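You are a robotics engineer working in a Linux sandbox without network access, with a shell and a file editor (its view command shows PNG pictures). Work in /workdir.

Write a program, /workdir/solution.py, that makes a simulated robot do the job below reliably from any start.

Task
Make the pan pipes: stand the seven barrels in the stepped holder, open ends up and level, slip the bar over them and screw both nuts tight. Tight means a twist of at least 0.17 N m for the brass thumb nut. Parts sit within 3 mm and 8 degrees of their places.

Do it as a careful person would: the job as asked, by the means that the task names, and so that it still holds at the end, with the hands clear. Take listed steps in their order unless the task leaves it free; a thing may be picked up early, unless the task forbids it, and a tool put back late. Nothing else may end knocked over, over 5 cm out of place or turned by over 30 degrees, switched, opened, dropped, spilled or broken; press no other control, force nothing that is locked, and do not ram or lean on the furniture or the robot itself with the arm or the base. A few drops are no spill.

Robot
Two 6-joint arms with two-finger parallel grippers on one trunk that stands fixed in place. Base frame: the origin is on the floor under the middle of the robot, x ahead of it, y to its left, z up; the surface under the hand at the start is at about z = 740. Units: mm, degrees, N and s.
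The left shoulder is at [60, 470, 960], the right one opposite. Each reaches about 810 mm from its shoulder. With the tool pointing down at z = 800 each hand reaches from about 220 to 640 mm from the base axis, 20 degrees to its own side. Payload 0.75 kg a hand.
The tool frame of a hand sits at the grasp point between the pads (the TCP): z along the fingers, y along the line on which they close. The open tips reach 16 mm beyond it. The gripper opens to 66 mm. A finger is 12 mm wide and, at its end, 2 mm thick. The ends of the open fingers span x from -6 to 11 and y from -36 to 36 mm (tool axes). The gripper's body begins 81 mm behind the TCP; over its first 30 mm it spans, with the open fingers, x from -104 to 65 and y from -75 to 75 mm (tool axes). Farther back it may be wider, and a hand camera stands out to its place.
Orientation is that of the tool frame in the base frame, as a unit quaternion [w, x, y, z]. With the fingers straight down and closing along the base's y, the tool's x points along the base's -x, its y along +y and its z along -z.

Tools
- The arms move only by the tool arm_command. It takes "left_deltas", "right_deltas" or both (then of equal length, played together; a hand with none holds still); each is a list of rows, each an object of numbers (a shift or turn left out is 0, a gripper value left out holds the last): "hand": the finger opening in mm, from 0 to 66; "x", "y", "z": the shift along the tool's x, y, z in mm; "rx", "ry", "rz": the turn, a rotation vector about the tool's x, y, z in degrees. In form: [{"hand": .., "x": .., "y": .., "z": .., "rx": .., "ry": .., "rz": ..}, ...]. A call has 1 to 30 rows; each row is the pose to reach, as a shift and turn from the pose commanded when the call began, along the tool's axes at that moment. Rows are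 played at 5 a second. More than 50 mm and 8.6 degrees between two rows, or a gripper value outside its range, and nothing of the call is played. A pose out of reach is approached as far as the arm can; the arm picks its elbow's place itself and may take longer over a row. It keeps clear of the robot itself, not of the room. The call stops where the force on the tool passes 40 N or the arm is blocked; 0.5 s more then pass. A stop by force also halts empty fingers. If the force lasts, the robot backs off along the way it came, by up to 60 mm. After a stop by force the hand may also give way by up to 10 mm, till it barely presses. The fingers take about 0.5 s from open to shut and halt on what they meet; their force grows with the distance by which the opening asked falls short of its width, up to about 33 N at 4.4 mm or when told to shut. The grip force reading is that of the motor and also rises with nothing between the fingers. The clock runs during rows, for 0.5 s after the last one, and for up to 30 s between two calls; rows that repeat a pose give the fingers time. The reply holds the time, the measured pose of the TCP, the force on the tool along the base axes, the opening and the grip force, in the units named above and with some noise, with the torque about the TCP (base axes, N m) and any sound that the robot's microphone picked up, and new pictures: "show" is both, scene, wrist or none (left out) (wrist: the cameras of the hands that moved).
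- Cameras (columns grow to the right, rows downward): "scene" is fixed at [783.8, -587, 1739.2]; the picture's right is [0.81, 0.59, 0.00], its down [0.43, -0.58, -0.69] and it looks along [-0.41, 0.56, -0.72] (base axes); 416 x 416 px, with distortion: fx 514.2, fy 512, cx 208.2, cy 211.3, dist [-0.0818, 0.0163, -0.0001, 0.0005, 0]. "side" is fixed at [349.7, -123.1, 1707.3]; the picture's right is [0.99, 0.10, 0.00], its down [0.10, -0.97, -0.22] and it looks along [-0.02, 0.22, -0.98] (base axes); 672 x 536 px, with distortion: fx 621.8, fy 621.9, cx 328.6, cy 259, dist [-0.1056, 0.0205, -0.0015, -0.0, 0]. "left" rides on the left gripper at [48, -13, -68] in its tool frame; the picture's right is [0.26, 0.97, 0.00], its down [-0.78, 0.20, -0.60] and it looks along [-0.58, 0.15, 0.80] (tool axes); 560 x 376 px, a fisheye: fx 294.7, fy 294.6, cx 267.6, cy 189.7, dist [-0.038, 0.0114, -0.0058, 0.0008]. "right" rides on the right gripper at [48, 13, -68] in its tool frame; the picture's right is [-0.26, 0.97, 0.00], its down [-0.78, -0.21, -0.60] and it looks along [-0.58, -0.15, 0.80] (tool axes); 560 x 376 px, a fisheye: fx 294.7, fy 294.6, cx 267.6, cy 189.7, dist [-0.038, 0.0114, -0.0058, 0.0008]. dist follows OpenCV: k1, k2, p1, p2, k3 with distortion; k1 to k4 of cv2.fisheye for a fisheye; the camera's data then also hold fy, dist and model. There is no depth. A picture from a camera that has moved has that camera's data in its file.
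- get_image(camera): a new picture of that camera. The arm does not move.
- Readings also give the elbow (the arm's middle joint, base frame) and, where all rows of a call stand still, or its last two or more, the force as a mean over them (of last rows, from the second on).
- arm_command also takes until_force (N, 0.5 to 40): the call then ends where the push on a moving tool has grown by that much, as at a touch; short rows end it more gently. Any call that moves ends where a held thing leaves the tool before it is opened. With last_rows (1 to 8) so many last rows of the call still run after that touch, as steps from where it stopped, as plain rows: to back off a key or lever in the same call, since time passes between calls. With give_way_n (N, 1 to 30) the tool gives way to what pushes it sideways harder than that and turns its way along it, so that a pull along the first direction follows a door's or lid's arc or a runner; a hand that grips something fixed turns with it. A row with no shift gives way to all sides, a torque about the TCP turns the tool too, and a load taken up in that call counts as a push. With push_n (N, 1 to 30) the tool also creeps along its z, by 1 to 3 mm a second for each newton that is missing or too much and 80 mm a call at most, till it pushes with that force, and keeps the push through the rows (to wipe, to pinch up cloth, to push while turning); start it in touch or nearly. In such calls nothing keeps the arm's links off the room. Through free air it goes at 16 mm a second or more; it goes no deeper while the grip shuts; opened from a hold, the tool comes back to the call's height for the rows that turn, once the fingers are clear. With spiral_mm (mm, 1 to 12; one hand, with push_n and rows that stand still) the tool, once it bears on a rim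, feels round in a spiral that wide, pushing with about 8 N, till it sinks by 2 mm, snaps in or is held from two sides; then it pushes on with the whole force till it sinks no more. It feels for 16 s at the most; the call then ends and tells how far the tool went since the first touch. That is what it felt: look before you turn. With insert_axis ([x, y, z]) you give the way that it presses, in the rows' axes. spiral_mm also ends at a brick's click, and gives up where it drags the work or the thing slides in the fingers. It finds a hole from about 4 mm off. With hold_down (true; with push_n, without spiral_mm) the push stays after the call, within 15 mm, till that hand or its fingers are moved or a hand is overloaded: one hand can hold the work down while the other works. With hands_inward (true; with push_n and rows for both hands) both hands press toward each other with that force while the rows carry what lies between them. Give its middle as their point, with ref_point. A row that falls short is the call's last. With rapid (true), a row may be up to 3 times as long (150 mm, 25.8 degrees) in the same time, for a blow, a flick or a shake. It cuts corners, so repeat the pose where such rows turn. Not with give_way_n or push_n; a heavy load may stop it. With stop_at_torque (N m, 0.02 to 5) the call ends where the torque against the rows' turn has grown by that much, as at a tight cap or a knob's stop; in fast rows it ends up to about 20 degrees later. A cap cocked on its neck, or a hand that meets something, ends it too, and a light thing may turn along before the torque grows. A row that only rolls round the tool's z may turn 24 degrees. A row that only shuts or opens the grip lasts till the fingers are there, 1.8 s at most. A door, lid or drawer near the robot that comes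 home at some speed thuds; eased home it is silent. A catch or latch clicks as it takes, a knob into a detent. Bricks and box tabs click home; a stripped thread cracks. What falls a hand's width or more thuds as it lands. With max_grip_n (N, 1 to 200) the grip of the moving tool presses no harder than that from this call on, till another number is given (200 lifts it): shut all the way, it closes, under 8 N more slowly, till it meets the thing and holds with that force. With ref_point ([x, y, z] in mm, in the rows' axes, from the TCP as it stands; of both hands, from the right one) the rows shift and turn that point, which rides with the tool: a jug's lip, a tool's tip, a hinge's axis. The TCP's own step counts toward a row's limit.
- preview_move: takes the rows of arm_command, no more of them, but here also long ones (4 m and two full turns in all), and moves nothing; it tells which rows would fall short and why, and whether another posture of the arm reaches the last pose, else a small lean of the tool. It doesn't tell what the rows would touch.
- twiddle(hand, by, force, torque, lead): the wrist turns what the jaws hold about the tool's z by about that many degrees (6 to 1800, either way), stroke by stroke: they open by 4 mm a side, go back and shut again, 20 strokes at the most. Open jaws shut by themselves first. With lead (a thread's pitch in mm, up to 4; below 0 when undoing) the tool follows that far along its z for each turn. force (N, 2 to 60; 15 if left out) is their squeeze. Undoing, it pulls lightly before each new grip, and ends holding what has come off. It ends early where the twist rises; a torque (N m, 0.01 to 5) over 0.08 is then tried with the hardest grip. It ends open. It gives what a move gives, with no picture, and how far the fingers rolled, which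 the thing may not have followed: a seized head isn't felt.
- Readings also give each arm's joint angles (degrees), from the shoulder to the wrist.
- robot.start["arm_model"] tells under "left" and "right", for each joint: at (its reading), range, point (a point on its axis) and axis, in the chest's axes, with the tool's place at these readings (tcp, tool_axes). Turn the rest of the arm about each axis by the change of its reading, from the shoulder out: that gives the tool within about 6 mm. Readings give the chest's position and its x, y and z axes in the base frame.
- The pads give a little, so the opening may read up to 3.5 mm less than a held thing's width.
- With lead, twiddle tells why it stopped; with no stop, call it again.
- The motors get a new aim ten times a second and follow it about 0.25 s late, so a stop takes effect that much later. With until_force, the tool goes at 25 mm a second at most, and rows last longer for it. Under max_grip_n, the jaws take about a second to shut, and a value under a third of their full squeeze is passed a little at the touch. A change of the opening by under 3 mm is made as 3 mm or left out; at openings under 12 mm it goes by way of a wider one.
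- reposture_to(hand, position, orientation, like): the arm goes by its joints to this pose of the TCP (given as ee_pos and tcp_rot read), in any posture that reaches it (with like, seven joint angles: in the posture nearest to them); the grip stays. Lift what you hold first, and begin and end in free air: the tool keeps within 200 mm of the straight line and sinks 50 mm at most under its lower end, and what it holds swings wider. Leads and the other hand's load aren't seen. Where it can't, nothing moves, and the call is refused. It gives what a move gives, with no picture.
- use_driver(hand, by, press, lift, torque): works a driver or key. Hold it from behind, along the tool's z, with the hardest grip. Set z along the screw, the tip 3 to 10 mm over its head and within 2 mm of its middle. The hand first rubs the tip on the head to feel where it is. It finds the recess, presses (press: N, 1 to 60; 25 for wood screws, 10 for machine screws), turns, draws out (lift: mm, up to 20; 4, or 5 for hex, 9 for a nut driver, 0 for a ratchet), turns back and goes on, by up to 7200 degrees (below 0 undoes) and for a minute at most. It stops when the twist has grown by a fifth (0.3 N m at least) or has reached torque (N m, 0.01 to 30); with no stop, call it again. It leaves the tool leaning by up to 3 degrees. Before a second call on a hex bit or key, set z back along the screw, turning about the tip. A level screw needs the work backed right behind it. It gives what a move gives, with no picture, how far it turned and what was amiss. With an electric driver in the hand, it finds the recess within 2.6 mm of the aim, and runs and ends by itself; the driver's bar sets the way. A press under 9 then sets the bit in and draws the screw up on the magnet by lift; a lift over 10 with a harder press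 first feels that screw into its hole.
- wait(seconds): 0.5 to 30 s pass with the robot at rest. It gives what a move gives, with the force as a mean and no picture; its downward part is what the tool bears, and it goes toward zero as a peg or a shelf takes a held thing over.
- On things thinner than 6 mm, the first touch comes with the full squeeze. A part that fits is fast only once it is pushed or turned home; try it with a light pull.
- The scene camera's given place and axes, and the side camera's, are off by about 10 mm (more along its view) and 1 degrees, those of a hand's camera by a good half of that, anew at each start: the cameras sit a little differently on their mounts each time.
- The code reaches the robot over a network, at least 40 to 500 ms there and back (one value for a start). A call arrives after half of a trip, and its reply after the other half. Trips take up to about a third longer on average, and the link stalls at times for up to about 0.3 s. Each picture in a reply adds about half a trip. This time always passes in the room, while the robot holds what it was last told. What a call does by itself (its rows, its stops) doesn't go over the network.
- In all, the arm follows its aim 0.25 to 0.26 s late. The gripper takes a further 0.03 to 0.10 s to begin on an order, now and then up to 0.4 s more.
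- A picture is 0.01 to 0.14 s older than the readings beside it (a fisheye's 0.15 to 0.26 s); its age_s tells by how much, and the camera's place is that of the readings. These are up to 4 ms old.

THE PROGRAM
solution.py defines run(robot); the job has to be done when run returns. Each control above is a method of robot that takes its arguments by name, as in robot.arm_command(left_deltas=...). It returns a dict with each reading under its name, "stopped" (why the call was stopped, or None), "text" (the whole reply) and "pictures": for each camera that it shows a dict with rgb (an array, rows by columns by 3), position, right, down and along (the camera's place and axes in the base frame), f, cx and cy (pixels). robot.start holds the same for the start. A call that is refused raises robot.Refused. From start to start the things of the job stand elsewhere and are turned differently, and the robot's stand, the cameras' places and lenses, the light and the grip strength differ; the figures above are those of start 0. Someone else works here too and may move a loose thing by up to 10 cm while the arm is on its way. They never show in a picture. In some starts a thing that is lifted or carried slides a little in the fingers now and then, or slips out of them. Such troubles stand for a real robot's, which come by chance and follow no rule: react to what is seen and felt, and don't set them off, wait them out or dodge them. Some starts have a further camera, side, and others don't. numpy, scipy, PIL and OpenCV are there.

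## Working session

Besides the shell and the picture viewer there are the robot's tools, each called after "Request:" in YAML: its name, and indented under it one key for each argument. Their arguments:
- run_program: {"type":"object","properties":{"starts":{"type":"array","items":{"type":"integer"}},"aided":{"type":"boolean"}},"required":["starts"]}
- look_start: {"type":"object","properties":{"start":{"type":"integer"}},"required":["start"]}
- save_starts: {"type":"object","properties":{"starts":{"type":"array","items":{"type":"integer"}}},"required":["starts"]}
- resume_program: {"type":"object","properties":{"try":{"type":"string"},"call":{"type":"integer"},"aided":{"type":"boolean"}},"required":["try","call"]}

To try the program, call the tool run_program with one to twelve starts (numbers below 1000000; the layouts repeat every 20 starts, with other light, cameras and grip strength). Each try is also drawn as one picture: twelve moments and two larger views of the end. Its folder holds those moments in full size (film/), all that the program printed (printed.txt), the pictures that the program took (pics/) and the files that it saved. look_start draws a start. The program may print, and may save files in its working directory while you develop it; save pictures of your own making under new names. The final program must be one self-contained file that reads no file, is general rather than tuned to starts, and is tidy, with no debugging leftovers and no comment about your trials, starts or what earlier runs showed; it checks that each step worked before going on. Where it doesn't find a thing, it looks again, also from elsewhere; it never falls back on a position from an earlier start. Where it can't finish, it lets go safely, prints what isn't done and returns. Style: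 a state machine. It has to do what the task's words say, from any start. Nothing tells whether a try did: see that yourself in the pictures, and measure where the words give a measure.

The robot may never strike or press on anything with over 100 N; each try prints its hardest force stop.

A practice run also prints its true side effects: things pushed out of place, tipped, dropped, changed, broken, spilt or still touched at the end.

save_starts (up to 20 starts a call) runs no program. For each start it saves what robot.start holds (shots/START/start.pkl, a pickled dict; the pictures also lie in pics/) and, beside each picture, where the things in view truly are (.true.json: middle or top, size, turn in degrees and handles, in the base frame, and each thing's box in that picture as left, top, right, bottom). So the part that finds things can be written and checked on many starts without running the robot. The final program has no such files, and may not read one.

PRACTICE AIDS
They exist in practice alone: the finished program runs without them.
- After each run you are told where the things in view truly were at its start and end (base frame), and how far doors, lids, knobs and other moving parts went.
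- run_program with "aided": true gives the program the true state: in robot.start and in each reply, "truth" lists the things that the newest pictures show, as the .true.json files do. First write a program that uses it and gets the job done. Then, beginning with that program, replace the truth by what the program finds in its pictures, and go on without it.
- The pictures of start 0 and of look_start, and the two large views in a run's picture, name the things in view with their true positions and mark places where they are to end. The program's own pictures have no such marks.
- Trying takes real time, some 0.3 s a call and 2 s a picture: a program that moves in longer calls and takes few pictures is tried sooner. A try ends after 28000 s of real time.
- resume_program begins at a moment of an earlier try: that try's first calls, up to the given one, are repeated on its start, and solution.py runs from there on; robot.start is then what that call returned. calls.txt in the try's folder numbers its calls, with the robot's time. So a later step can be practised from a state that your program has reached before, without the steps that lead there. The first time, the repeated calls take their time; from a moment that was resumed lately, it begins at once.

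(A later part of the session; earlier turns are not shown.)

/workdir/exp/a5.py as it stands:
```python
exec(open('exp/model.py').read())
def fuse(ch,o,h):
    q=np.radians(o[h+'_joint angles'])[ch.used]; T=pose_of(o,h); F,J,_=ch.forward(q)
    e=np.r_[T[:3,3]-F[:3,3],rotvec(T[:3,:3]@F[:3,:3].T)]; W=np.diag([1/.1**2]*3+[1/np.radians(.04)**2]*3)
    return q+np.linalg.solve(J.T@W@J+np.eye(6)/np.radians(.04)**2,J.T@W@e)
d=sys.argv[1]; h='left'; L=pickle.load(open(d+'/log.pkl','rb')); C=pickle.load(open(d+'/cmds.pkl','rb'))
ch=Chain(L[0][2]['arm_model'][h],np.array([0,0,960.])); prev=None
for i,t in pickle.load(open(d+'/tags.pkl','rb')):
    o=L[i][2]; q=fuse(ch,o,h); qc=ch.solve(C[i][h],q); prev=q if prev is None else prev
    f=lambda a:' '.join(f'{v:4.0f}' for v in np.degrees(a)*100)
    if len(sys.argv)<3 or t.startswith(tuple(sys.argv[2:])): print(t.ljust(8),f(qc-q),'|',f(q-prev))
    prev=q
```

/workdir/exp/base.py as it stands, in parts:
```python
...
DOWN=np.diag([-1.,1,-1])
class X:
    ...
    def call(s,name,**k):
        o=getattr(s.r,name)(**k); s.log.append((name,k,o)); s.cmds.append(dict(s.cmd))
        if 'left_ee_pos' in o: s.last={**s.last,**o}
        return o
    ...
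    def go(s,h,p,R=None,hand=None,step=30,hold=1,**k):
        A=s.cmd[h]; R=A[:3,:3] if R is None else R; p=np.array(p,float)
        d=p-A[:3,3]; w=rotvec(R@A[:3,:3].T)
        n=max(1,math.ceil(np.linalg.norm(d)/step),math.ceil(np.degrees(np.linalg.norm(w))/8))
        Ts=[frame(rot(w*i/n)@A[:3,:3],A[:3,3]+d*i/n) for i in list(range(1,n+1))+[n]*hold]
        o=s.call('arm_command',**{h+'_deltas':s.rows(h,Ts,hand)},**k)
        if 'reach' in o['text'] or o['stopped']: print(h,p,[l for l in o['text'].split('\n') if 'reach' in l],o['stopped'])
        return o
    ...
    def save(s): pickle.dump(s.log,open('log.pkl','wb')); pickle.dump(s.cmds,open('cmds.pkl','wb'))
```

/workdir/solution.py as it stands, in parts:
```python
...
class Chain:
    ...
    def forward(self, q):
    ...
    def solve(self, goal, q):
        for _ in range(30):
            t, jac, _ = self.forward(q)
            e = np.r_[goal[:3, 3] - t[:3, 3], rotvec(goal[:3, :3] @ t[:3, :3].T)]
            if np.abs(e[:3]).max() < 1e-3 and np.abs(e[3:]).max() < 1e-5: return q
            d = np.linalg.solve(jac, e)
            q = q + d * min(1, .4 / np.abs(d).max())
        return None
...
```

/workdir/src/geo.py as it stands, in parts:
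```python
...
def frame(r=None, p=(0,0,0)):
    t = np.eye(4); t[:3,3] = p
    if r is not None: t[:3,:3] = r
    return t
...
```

```bash
cd /workdir; python3 exp/a5.py runs/006_start1 repost hold grip stair ramp; python3 - <<'E'
import pickle
L=pickle.load(open('runs/006_start1/log.pkl','rb'))
print(L[3][2]['text']); print(L[0][2]['arm_model']['left'])
E
```

```text
repost     13  -48 -106   -1  -24   57 |    0    0    0    0    0    0
hold       11  -55  -90   -0  -18   56 |    3    7  -17   -1   -6    1
hold       12  -59  -81   -8  -20   57 |   -2    4   -9    7    2   -2
hold       14  -59  -77   -3  -21   58 |   -1    1   -4   -4    1   -0
hold       14  -63  -72   -3  -20   57 |    0    4   -6    0   -0    0
hold       13  -67  -65   -4  -22   57 |    1    4   -7    0    2    0
grip       12  -67  -65    4    0   24 |    1    0    1   -7  -22   33
grip       12  -71  -63   12   13   23 |    0    4   -2   -9  -12    1
grip        9  -72  -63   -5   13   18 |    2    0   -1   17   -0    4
stair      16  -59  -73    2   20   25 |    0    1    0   -0   -1   -0
stair      21  -48  -80   18    6   30 |    2    4   -3   -9   22    2
stair      23  -50  -90   16    2   36 |    5   16    0    8   11    2
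stair      27  -39  -97    4   11   32 |    4    3   -3   19   -2   11
stair      26  -50  -94    8  -13   31 |    8   25  -13    3   31    9
stair      27  -38 -101    6  -11   36 |    6    2   -3    9    4    2
stair      31  -29 -104    3   -2   31 |    4    4   -7   10   -2   12
stair      37  -25 -113    6   24   38 |    1   10   -1    4  -19   -0
stair      24  -38 -110   19   -2   31 |   19   27  -14   -6   34   15
stair      29  -26 -113   -1   11   28 |    3    2   -6   26   -6   10
stair      34  -33 -110    3    1   29 |    2   21  -13    3   17    6
stair      21  -41 -102   16  -13   21 |   19   22  -18   -6   21   15
stair      29  -27 -111   -0    4   25 |   -1    1   -1   23  -10    3
stair      27  -24 -120    6   19   28 |    9   11   -1    1   -8    4
stair      27  -53  -82   -7  -13   34 |    8   43  -48   20   39    1
stair      21  -68  -71   -3  -19   20 |   -1    1   -2  -11   -1    7
stair      12  -81  -60   -6  -27   12 |    1   -1   -0   -4    1    1
stair       4  -98  -45  -13  -37    5 |    1    3   -5    0    3    0
stair       2 -113  -38   -5    2   -1 |   -5    1    3  -15  -46   -1
stair      -5 -127  -28  -12   -5   -8 |    0    0    0    0    0    0
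stair     -11 -138  -21  -18  -39  -15 |   -1   -3    3   -0   27   -0
stair     -22 -153   -7   -3  -24  -20 |    4    0   -3  -22  -22   -2
stair     -28 -166    2  -10  -31  -27 |   -1   -0    1   -0    0   -0
stair     -34 -175  -13    0  -16  -29 |   -2   -5   25  -17  -22   -5
stair     -41 -189   -4   -2  -35  -37 |    1   -0    1   -5   13    1
stair     -38 -203    6  -11  -49  -39 |  -11   -0    0    1    6   -5
stair     -40 -202  -11    6  -17  -46 |   -5  -15   26  -23  -39   -0
stair     -38 -218    1   -0  -22  -49 |   -9    2   -2   -1   -1   -4
stair     -36 -225    7   -7  -44  -46 |   -9   -6    4   -0   14   -9
stair     -33 -237   18  -10  -68  -44 |  -10   -3   -1   -4   17   -9
stair     -35 -209    8   16  -18  -51 |   -6  -41   20  -33  -56    0
stair     -41 -213    8    9  -25  -58 |   -1  -10   10   -0   -0   -0
stair     -33 -224   15    0  -35  -58 |  -15   -3    4    2    2   -7
stair     -40 -235   22   -6  -60  -65 |   -0   -3    3   -0   18   -0
stair     -32 -238   25   -3  -45  -61 |  -15  -11    7  -11  -21  -12
stair     -30 -225   11  -10  -37  -47 |   -9  -27   24    0  -15  -20
stair     -23 -229   19  -17  -48  -43 |  -13  -10    2    1    4  -12
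stair     -30 -229   23    6  -32  -53 |   -0  -15    6  -30  -23    3
stair     -21 -200  -16  -10    4  -41 |  -15  -42   50    9  -44  -19
stair     -19 -211  -12  -17    2  -39 |   -9   -4    5    0   -5  -10
stair     -27 -193  -35   -2   21  -43 |    1  -32   33  -23  -26   -3
stair     -33 -204  -25   -8   12  -49 |   -1   -3    0   -0    2   -0
stair     -39 -214  -20  -15    7  -56 |   -1   -4    6   -0   -2   -1
stair     -31 -205  -33  -24    1  -56 |  -15  -23   23    2   -1   -7
stair     -37 -186  -43   -8   17  -59 |   -2  -32   21  -23  -23   -4
ramp       31  -79  -91   28  -10   17 |   32   -7  -52   64  127   25
ramp       22  -47 -119   16   20   28 |  109   68  -73  113   70   89
ramp       22  -56 -103   42    4   -9 |  100  109 -115   74  116  137
ramp       35  -53 -102   16   14    7 |   87   97 -101  126   90   85
ramp       14  -52 -105   39   14    2 |  121   98  -97   77  101  105
ramp      -44 -159  -13    4   -4  -71 |  -43    8    8  -66  -82  -26
ramp      -36 -209  -24  -24    2  -62 | -107  -50  111  -71 -107 -110
ramp      -28 -215   11    6  -13  -32 | -108  -94   65 -130  -85 -130
ramp      -41 -209   -3   -6  -27  -62 |  -87 -105  114  -88  -86  -70
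ramp      -34 -208  -10  -12   -2  -63 | -107 -102  107  -94 -125  -99
time_s: 6.7
left_ee_pos: [426.9, 124.2, 910.6]
left_tcp_rot: [-0.01, 0.004, 1.0, 0.01]
left_force: [-4.9, 4.9, -0.7]
left_mean force: [-5.53, 5.63, -0.51]
left_moment: [0.01, 0.04, -0.1]
left_grip_width: 65.9
left_grip_force: 0.0
left_joint angles: [43.3, 34.0, 0.0, 68.6, 0.1, 79.1, 42.8]
left_elbow: [217.8, 320.8, 1175.9]
right_ee_pos: [329.1, -329.7, 1048.9]
right_tcp_rot: [-0.002, 0.0, 1.0, 0.006]
right_force: [3.1, 2.3, 1.3]
right_mean force: [3.72, 2.06, 1.33]
right_moment: [0.0, 0.02, -0.03]
right_grip_width: 65.9
right_grip_force: 0.1
right_joint angles: [27.0, -10.6, 0.0, 103.9, 0.7, 86.6, 26.9]
right_elbow: [63.1, -468.0, 1266.1]
left joints allow a turn about the tool's z of: [210.0, -130.0]
chest position: [-0.1, -0.0, 960.0]
chest axes: [[1.0, 0.0, 0.0], [0.0, 1.0, 0.0], [0.0, 0.0, 1.0]]
{'at': [35.74, 10.53, 0.0, 83.19, 0.04, 87.6, 35.52], 'range': [[-175.0, 175.0], [-104.0, 70.0], [0.0, 0.0], [2.0, 178.0], [-175.0, 175.0], [-105.0, 126.0], [-175.0, 175.0]], 'point': [[60.0, 470.0, -48.0], [60.0, 470.0, 0.0], [60.0, 470.0, 0.0], [152.0, 403.8, 284.1], [314.0, 287.2, 271.1], [395.0, 228.9, 264.6], [393.0, 230.3, 159.9]], 'axis': [[0.0, 0.0, -1.0], [0.5841, 0.8117, 0.0], [0.0, 0.0, 0.0], [0.5841, 0.8117, 0.0], [-0.81, 0.5828, 0.0648], [0.584, 0.8117, -0.0007], [0.019, -0.0129, 0.9997]], 'slides': [False, False, False, False, False, False, False], 'tcp': [391.3, 231.5, 65.0], 'tool_axes': [[-0.9998, 0.0028, 0.0183], [0.0031, 0.9999, 0.0128], [-0.0182, 0.0129, -0.9998]]}
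```

```bash
cd /workdir; cat > exp/e6.py <<'E'
def run(robot):
    x=X(robot); h='left'; tags=[]
    def tag(t): tags.append((len(x.log)-1,t))
    try:
        x.cmd[h]=frame(DOWN,[430,200,920]); o=x.call('reposture_to',hand=h,position=[430,200,920],orientation=[0,0,1,0],like=x.last[h+'_joint angles']); tag('repost')
        P=np.array([430,200,920.])
        for i in range(8): x.go(h,P,hold=0); tag('hold1')
        for i in range(8): x.go(h,P+[0,0,.002*(i%2)],hold=0); tag('tiny')
        for i in range(8): x.go(h,P+[0,0,.2*(i%2)],hold=0); tag('small')
        for i in range(8): x.go(h,P+[0,0,.2*(i%2)],hold=6); tag('smallh')
        for i in range(8):
            x.go(h,P+[0,0,25],hold=0); x.go(h,P,hold=0); tag('AB')
        for i in range(8):
            x.go(h,P+[0,0,25],hold=0); x.go(h,P,hold=4); tag('ABh')
        for i in range(8):
            x.go(h,P+[0,0,25],hold=0); x.go(h,P,step=1,hold=2); tag('ABslow')
        for i in range(14): x.go(h,P-[0,0,.5*(i+1)],hold=5); tag('down')
        for i in range(14): x.go(h,P-[0,0,7+.5*(i+1)],hold=0); tag('down0')
    finally:
        x.save(); pickle.dump(tags,open('tags.pkl','wb'))
E
cat src/geo.py src/kin.py exp/base.py exp/e6.py > solution.py
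cat >> exp/a5.py <<'E'
E
sed -i "s/print(t.ljust(8),f(qc-q),'|',f(q-prev))/print(t.ljust(8),f(qc-q),'|',f(q-prev),'|',pose_of(o,h)[:3,3]-C[i][h][:3,3])/" exp/a5.py
```

```text
(no output)
```

Request:
run_program:
  starts: [1]

```text
start 1: the program ran to its end; ended at 168 s after 109 calls; force stops 0; side effects: none; picture: runs/007_start1/film.png
truly, at the start (base frame, mm): red felt pen barrel middle [458.0, 205.0, 806.0], turned -90.0 degrees; orange felt pen barrel middle [398.0, -145.0, 800.0], turned -90.0 degrees; yellow felt pen barrel middle [458.0, -115.0, 794.0], turned -90.0 degrees; green felt pen barrel middle [458.0, 265.0, 792.0], turned -90.0 degrees; blue felt pen barrel middle [338.0, 175.0, 788.0], turned -90.0 degrees; purple felt pen barrel middle [398.0, 235.0, 784.0], turned -90.0 degrees; pink felt pen barrel middle [458.0, -175.0, 780.0], turned -90.0 degrees; slotted brown bar middle [348.0, 25.0, 763.0], turned -90.0 degrees; brass thumb nut middle [497.0, 234.0, 758.0], turned -176.0 degrees; brass thumb nut middle [342.0, -214.0, 758.0], turned -142.0 degrees; stepped pipe holder middle [443.0, 45.0, 806.0], turned -90.0 degrees; pan pipes kit board middle [398.0, 45.0, 758.0], turned -90.0 degrees
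truly, at the end (base frame, mm): red felt pen barrel middle [458.0, 205.0, 806.0], turned -90.0 degrees; orange felt pen barrel middle [398.0, -145.0, 800.0], turned -90.0 degrees; yellow felt pen barrel middle [458.0, -115.0, 794.0], turned -90.0 degrees; green felt pen barrel middle [458.0, 265.0, 792.0], turned -90.0 degrees; blue felt pen barrel middle [338.0, 175.0, 788.0], turned -90.0 degrees; purple felt pen barrel middle [398.0, 235.0, 784.0], turned -90.0 degrees; pink felt pen barrel middle [458.0, -175.0, 780.0], turned -90.0 degrees; slotted brown bar middle [348.0, 25.0, 763.0], turned -90.0 degrees; brass thumb nut middle [497.0, 234.0, 758.0], turned -176.0 degrees; brass thumb nut middle [342.0, -214.0, 758.0], turned -142.0 degrees; stepped pipe holder middle [443.0, 45.0, 806.0], turned -90.0 degrees; pan pipes kit board middle [398.0, 45.0, 758.0], turned -90.0 degrees
```

```bash
cd /workdir; python3 exp/a5.py runs/007_start1 | tr -s ' '
```

```text
repost 19 -43 2 0 -26 44 | 0 0 0 0 0 0 | [ 0. 1.9 -3.3]
hold1 21 -45 -5 -3 -11 45 | -2 3 7 4 -15 -1 | [ 0.2 1.8 -3.9]
hold1 22 -50 -3 -6 -14 46 | -0 4 -2 3 4 -1 | [ 0.1 1.8 -4.1]
hold1 21 -51 -4 -6 -13 46 | 1 1 2 0 -1 0 | [ 0. 1.8 -4.3]
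hold1 21 -51 -6 -6 -13 46 | -0 -0 2 -0 0 -0 | [-0.1 1.9 -4.4]
hold1 21 -54 -9 -7 -11 46 | 1 3 2 0 -2 0 | [-0.2 1.9 -4.8]
hold1 20 -55 -10 -7 -11 45 | 1 1 2 0 -1 0 | [-0.3 1.9 -5. ]
hold1 20 -55 -14 -10 -11 46 | -0 -1 4 3 -0 -1 | [-0.4 1.9 -5.1]
hold1 19 -57 -14 -6 -11 45 | 1 3 -0 -4 1 1 | [-0.4 1.9 -5.3]
tiny 19 -56 -20 -6 -6 45 | 0 -1 6 0 -5 0 | [-0.6 2. -5.5]
tiny 17 -58 -21 -5 -6 43 | 2 1 2 -1 -1 1 | [-0.7 2. -5.7]
tiny 16 -58 -22 -5 -5 43 | 1 0 1 0 -0 0 | [-0.8 2. -5.8]
tiny 15 -61 -21 -3 -6 48 | 1 3 -2 -2 1 -5 | [-0.8 2. -5.9]
tiny 16 -62 -21 -6 -9 49 | -0 1 0 3 3 -1 | [-0.9 2. -6. ]
tiny 16 -58 -26 -6 -7 49 | -0 -4 5 -0 -2 -0 | [-1. 2.1 -5.9]
tiny 15 -59 -26 -5 -7 43 | 1 1 0 -1 -1 6 | [-1. 2.1 -6. ]
tiny 14 -60 -27 -5 -7 43 | 1 0 1 0 -0 0 | [-1.1 2.1 -6.1]
small 14 -61 -28 -5 -6 43 | 0 1 0 -0 -1 -0 | [-1.1 2.1 -6.2]
small 14 -62 -31 -5 -2 43 | 1 0 1 0 -0 0 | [-1.2 2.1 -6.5]
small 12 -63 -28 -1 -7 41 | 1 2 -1 -4 2 1 | [-1.2 2.1 -6.4]
small 12 -64 -32 -2 -4 41 | 1 0 1 0 -0 0 | [-1.3 2.1 -6.7]
small 13 -65 -29 -4 -10 42 | -1 2 -1 3 2 -1 | [-1.3 2.1 -6.6]
small 12 -67 -32 -5 -6 42 | 1 0 1 0 -0 0 | [-1.4 2.1 -6.9]
small 12 -65 -31 -5 -10 42 | 1 -1 1 0 0 0 | [-1.5 2.1 -6.7]
small 12 -67 -33 -5 -6 42 | 0 1 0 -0 -1 -0 | [-1.5 2.1 -7. ]
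smallh 11 -65 -36 -5 -5 41 | 1 -1 5 0 -4 0 | [-1.6 2.1 -7. ]
smallh 11 -68 -40 -5 -1 41 | 1 2 2 0 -1 0 | [-1.7 2.1 -7.5]
smallh 10 -67 -43 -9 -4 42 | 0 -0 5 3 -0 -0 | [-1.9 2.1 -7.5]
smallh 9 -70 -47 -5 -2 40 | 1 2 1 -4 2 1 | [-2. 2.2 -7.9]
smallh 9 -71 -44 -5 -6 40 | 1 2 -1 0 1 0 | [-2.1 2.2 -7.8]
smallh 8 -73 -45 -5 -3 40 | 1 0 -1 0 -0 0 | [-2.1 2.1 -8. ]
smallh 8 -71 -46 -5 -7 40 | 0 -1 3 0 0 0 | [-2.3 2.2 -7.9]
smallh 6 -72 -49 -4 -3 38 | 2 0 1 -1 -0 1 | [-2.4 2.2 -8.2]
AB 5 -36 -6 -2 -14 38 | 1 -35 -42 -2 8 1 | [-0.6 0.9 -3.2]
AB 5 -38 -2 -2 -17 38 | 0 2 -4 0 3 -0 | [-0.6 0.9 -3.2]
AB 6 -36 11 -3 -34 33 | -2 -2 -13 1 17 5 | [-0.5 0.9 -2.4]
AB 3 -63 53 -2 -47 37 | 3 27 -42 -1 12 -4 | [ 0.6 -0.2 -2.4]
AB 5 -72 71 -2 -57 38 | -2 9 -18 -1 11 -1 | [ 1.1 -0.3 -2.2]
AB 4 -60 46 -2 -44 37 | 1 -12 25 0 -13 0 | [ 0.5 0. -2.5]
AB 4 -65 41 -1 -48 37 | -0 4 5 -1 4 0 | [ 0.2 0.3 -3.1]
AB 5 -40 3 -2 -25 38 | -1 -25 38 1 -23 -0 | [-0.6 0.9 -3. ]
ABh 4 -33 -28 1 -5 31 | 0 -7 31 -2 -19 6 | [-1.3 1.4 -4. ]
ABh 5 -33 -61 -7 24 33 | -1 1 33 7 -29 -2 | [-2. 1.7 -5.7]
ABh 6 -16 -40 -3 -5 33 | -1 -17 -21 -3 29 0 | [-1.7 1.7 -3.3]
ABh 2 -17 -39 -1 -4 31 | 4 1 -1 -2 -1 1 | [-1.7 1.5 -3.3]
ABh 1 -36 -7 -3 -15 25 | 1 19 -32 3 11 6 | [-0.9 0.6 -3.2]
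ABh 4 -44 -9 -7 -3 27 | -3 8 3 3 -11 -2 | [-0.7 0.7 -4. ]
ABh 3 -36 -23 -3 1 26 | 1 -8 14 -4 -4 1 | [-1.1 1. -4. ]
ABh 2 -46 -3 -3 -10 26 | 1 11 -20 0 11 0 | [-0.6 0.5 -3.9]
ABslow 2 -41 -5 -3 -14 26 | 0 -5 1 0 4 0 | [-0.8 0.6 -3.5]
ABslow 2 -53 -7 -2 -9 26 | -0 12 3 -1 -5 0 | [-0.8 0.7 -4.6]
ABslow 0 -43 -7 -4 -13 25 | 2 -11 -0 2 4 0 | [-1. 0.6 -3.8]
ABslow 2 -47 -9 -2 -16 26 | -2 4 1 -2 4 -1 | [-1. 0.9 -4.2]
ABslow 3 -36 -12 -3 -9 26 | -1 -11 4 1 -7 -1 | [-0.9 0.9 -3.5]
ABslow 3 -33 -17 -3 -6 26 | 1 -3 5 0 -2 0 | [-1. 0.9 -3.5]
ABslow -0 -33 -16 -4 -7 25 | 3 -0 -1 1 0 1 | [-1.1 0.6 -3.4]
ABslow 2 -35 -9 -3 -15 26 | -2 2 -6 -1 9 -1 | [-1. 0.8 -3.3]
down -1 -32 -20 -4 -9 24 | 3 0 16 1 -14 1 | [-1.4 0.7 -3.6]
down -0 -37 -20 -3 -16 25 | -1 8 5 -2 -2 -0 | [-1.6 1. -3.9]
down -0 -37 -16 -3 -21 25 | 0 4 1 -0 -3 -0 | [-1.6 1. -3.8]
down -0 -35 -16 -3 -22 25 | 0 0 5 0 -8 0 | [-1.6 1. -3.5]
down -0 -35 -12 -3 -28 25 | 0 4 1 -0 -3 -0 | [-1.6 1. -3.4]
down 2 -42 -15 -3 -4 26 | -2 9 9 0 -32 -1 | [-1. 0.8 -4.1]
down 2 -41 -25 -3 5 26 | 0 2 15 0 -17 0 | [-1.2 0.9 -4.5]
down 2 -44 -28 -6 2 26 | -1 6 8 3 -4 -1 | [-1.4 1. -4.9]
down 1 -45 -24 -6 -0 26 | 1 5 1 0 -6 0 | [-1.4 0.9 -4.8]
down 1 -45 -22 -6 -2 26 | 0 3 3 0 -6 0 | [-1.3 0.8 -4.7]
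down 1 -44 -21 -6 -3 26 | 0 2 4 -0 -7 -0 | [-1.3 0.8 -4.6]
down 2 -63 -16 -8 -14 26 | -0 22 -0 2 3 -1 | [-1.6 1. -5.8]
down 2 -62 -11 -8 -21 26 | 0 2 1 -0 -1 -0 | [-1.6 1. -5.5]
down 2 -58 -18 -6 3 26 | -0 -0 12 -2 -32 0 | [-1.2 0.8 -5.6]
down0 3 -57 -12 -9 -8 27 | -1 2 -1 3 2 -1 | [-1.2 0.8 -5.2]
down0 2 -56 -8 -6 -5 26 | 1 2 0 -3 -11 1 | [-0.9 0.6 -4.9]
down0 2 -52 -12 -6 -4 26 | -0 -1 9 -0 -10 -0 | [-1. 0.7 -4.8]
down0 2 -49 -10 -6 -11 26 | 0 0 3 0 -0 0 | [-1.2 0.8 -4.5]
down0 2 -45 -11 -6 -16 26 | -0 -1 6 -0 -3 -0 | [-1.3 0.9 -4.2]
down0 3 -46 -29 -9 -8 27 | -1 5 22 3 -17 -1 | [-1.9 1.3 -5.1]
down0 2 -44 -25 -9 -15 27 | 1 1 1 0 -1 0 | [-2. 1.3 -4.8]
down0 1 -42 -22 -5 -25 26 | 1 1 1 -4 2 1 | [-2.1 1.4 -4.4]
down0 1 -50 -15 -8 -26 26 | -1 11 -2 3 -7 -1 | [-1.9 1.2 -4.7]
down0 2 -47 -13 -9 -17 27 | -1 1 2 1 -17 -1 | [-1.4 0.9 -4.4]
down0 2 -44 -12 -9 -20 27 | 1 0 4 0 -6 0 | [-1.5 0.9 -4.1]
down0 2 -43 -7 -6 -16 26 | 0 3 -1 -3 -11 1 | [-1.1 0.7 -3.8]
down0 1 -45 -0 -7 -23 26 | 1 5 -2 0 -1 0 | [-1.1 0.6 -3.6]
down0 2 -44 -0 -6 -24 26 | -1 2 5 -0 -7 -0 | [-1.1 0.7 -3.5]
```

```bash
cd /workdir; cat > exp/a6.py <<'E'
exec(open('exp/a5.py').read().split('d=sys.argv')[0])
import glob
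for d in sys.argv[1:]:
  L=pickle.load(open(d+'/log.pkl','rb')); C=pickle.load(open(d+'/cmds.pkl','rb'))
  for h in ('left','right'):
    ch=Chain(L[0][2]['arm_model'][h],np.array([0,0,960.])); A=[];B=[];Q=[]
    for i,(n,k,o) in enumerate(L):
        if i<3 or h+'_deltas' not in k: continue
        q=fuse(ch,o,h); qc=ch.solve(C[i][h],q)
        if qc is None: continue
        T,J,_=ch.forward(q); F=np.array(o.get(h+'_mean force',o[h+'_force'])); tau=J.T@np.r_[F/1000,o[h+'_moment']]
        A.append(np.degrees(qc-q)); B.append(tau); Q.append(q)
    if len(A)<10: continue
    A=np.array(A);B=np.array(B); print(d,h,len(A))
    for j in range(6):
        p=np.polyfit(B[:,j],A[:,j],1); print('  ',j+1,'deg/Nm',p.round(2),'res',np.std(A[:,j]-np.polyval(p,B[:,j])).round(2),'lag sd',A[:,j].std().round(2),'tau range',np.percentile(B[:,j],[3,97]).round(2))
E
python3 exp/a6.py runs/006_start1 runs/007_start1 runs/004_start5 runs/005_start2 runs/005_start10; ls -la --time-style=full-iso runs/007_start1 solution.py
```

```text
runs/006_start1 left 78
   1 deg/Nm [-0.43 -0.06] res 0.22 lag sd 0.25 tau range [-0.54  0.52]
   2 deg/Nm [ 0.65 -1.43] res 0.64 lag sd 0.7 tau range [-0.49  1.12]
   3 deg/Nm [-0.21 -0.5 ] res 0.22 lag sd 0.42 tau range [-2.57  2.48]
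   4 deg/Nm [-0.35  0.01] res 0.11 lag sd 0.12 tau range [-0.25  0.26]
   5 deg/Nm [ 0.04 -0.07] res 0.22 lag sd 0.23 tau range [-1.98  1.7 ]
   6 deg/Nm [-4.69 -0.09] res 0.18 lag sd 0.36 tau range [-0.1   0.11]
runs/007_start1 left 107
   1 deg/Nm [-0.11  0.06] res 0.06 lag sd 0.06 tau range [-0.26  0.34]
   2 deg/Nm [-0.58 -0.93] res 0.14 lag sd 0.53 tau range [-1.12  1.5 ]
   3 deg/Nm [-0.55 -0.51] res 0.29 lag sd 0.48 tau range [-1.1   1.06]
   4 deg/Nm [-0.02 -0.05] res 0.02 lag sd 0.02 tau range [-0.15  0.13]
   5 deg/Nm [ 0.05 -0.03] res 0.2 lag sd 0.2 tau range [-0.38  0.41]
   6 deg/Nm [-1.61  0.29] res 0.06 lag sd 0.08 tau range [-0.08  0.02]
runs/004_start5 left 44
   1 deg/Nm [-0.33 -0.08] res 0.18 lag sd 0.2 tau range [-0.41  0.54]
   2 deg/Nm [-0.05 -0.08] res 0.18 lag sd 0.18 tau range [-1.03  0.74]
   3 deg/Nm [-0.26  0.76] res 0.15 lag sd 0.29 tau range [-0.73  2.3 ]
   4 deg/Nm [-0.03  0.12] res 0.02 lag sd 0.02 tau range [-0.16  0.26]
   5 deg/Nm [ 0.13 -0.69] res 0.09 lag sd 0.11 tau range [-0.1   1.58]
   6 deg/Nm [-3.44 -0.08] res 0.09 lag sd 0.21 tau range [-0.08  0.09]
runs/005_start2 left 93
   1 deg/Nm [-0.14  0.01] res 0.23 lag sd 0.24 tau range [-0.72  0.46]
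   2 deg/Nm [-0.27 -0.38] res 0.64 lag sd 0.67 tau range [-1.14  1.73]
   3 deg/Nm [-0.22  0.26] res 0.35 lag sd 0.49 tau range [-2.36  2.51]
   4 deg/Nm [-0.26 -0.21] res 0.26 lag sd 0.26 tau range [-0.26  0.24]
   5 deg/Nm [-0.03 -0.25] res 0.28 lag sd 0.28 tau range [-1.89  1.8 ]
   6 deg/Nm [-3.11  0.07] res 0.26 lag sd 0.32 tau range [-0.09  0.09]
runs/005_start2 right 92
   1 deg/Nm [-0.14  0.11] res 0.19 lag sd 0.19 tau range [-0.51  0.45]
   2 deg/Nm [-0.11 -0.19] res 0.62 lag sd 0.63 tau range [-1.1  1.6]
   3 deg/Nm [-0.2   0.01] res 0.32 lag sd 0.46 tau range [-2.59  2.76]
   4 deg/Nm [-0.31 -0.45] res 0.16 lag sd 0.16 tau range [-0.19  0.2 ]
   5 deg/Nm [-0.02 -0.02] res 0.21 lag sd 0.22 tau range [-2.11  1.95]
   6 deg/Nm [-3.28  0.23] res 0.21 lag sd 0.29 tau range [-0.1  0.1]
runs/005_start10 left 93
   1 deg/Nm [-0.65 -0.11] res 0.25 lag sd 0.3 tau range [-0.41  0.49]
   2 deg/Nm [-0.43 -0.2 ] res 0.52 lag sd 0.58 tau range [-0.75  1.31]
   3 deg/Nm [-0.26  0.03] res 0.24 lag sd 0.41 tau range [-1.89  1.89]
   4 deg/Nm [-0.28  0.49] res 0.33 lag sd 0.33 tau range [-0.21  0.19]
   5 deg/Nm [ 0.03 -0.21] res 0.23 lag sd 0.23 tau range [-1.21  1.17]
   6 deg/Nm [-2.88 -0.23] res 0.31 lag sd 0.36 tau range [-0.1   0.11]
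runs/005_start10 right 92
   1 deg/Nm [-0.32  0.03] res 0.23 lag sd 0.25 tau range [-0.48  0.52]
   2 deg/Nm [-0.22 -0.08] res 0.56 lag sd 0.58 tau range [-1.11  1.81]
   3 deg/Nm [-0.19 -0.29] res 0.37 lag sd 0.48 tau range [-2.41  2.63]
   4 deg/Nm [-0.45 -0.24] res 0.28 lag sd 0.28 tau range [-0.22  0.22]
   5 deg/Nm [-0.04 -0.05] res 0.26 lag sd 0.26 tau range [-1.78  2.11]
   6 deg/Nm [-3.61  0.15] res 0.27 lag sd 0.36 tau range [-0.1  0.1]
-rw-r--r-- 1 agent agent 6733 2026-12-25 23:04:03.475166827 +0000 solution.py

runs/007_start1:
total 3964
drwxr-xr-x  4 agent agent    4096 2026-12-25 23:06:03.667697087 +0000 .
drwxr-xr-x 13 agent agent    4096 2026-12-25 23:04:18.203693233 +0000 ..
-rw-r--r--  1 agent agent    2426 1970-01-01 00:00:00.000000000 +0000 calls.txt
-rw-r--r--  1 agent agent   18991 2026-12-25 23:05:54.836513699 +0000 cmds.pkl
drwxr-xr-x  2 agent agent    4096 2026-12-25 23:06:03.655697087 +0000 film
-rw-r--r--  1 agent agent  884942 1970-01-01 00:00:00.000000000 +0000 film.png
-rw-r--r--  1 agent agent 3116503 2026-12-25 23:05:54.833373459 +0000 log.pkl
drwxr-xr-x  2 agent agent    4096 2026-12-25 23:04:18.559354617 +0000 pics
-rw-r--r--  1 agent agent       0 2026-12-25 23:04:18.530258129 +0000 printed.txt
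-rw-r--r--  1 agent agent    6733 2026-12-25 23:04:18.209106578 +0000 solution.py
-rw-r--r--  1 agent agent     582 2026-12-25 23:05:54.836774169 +0000 tags.pkl
```

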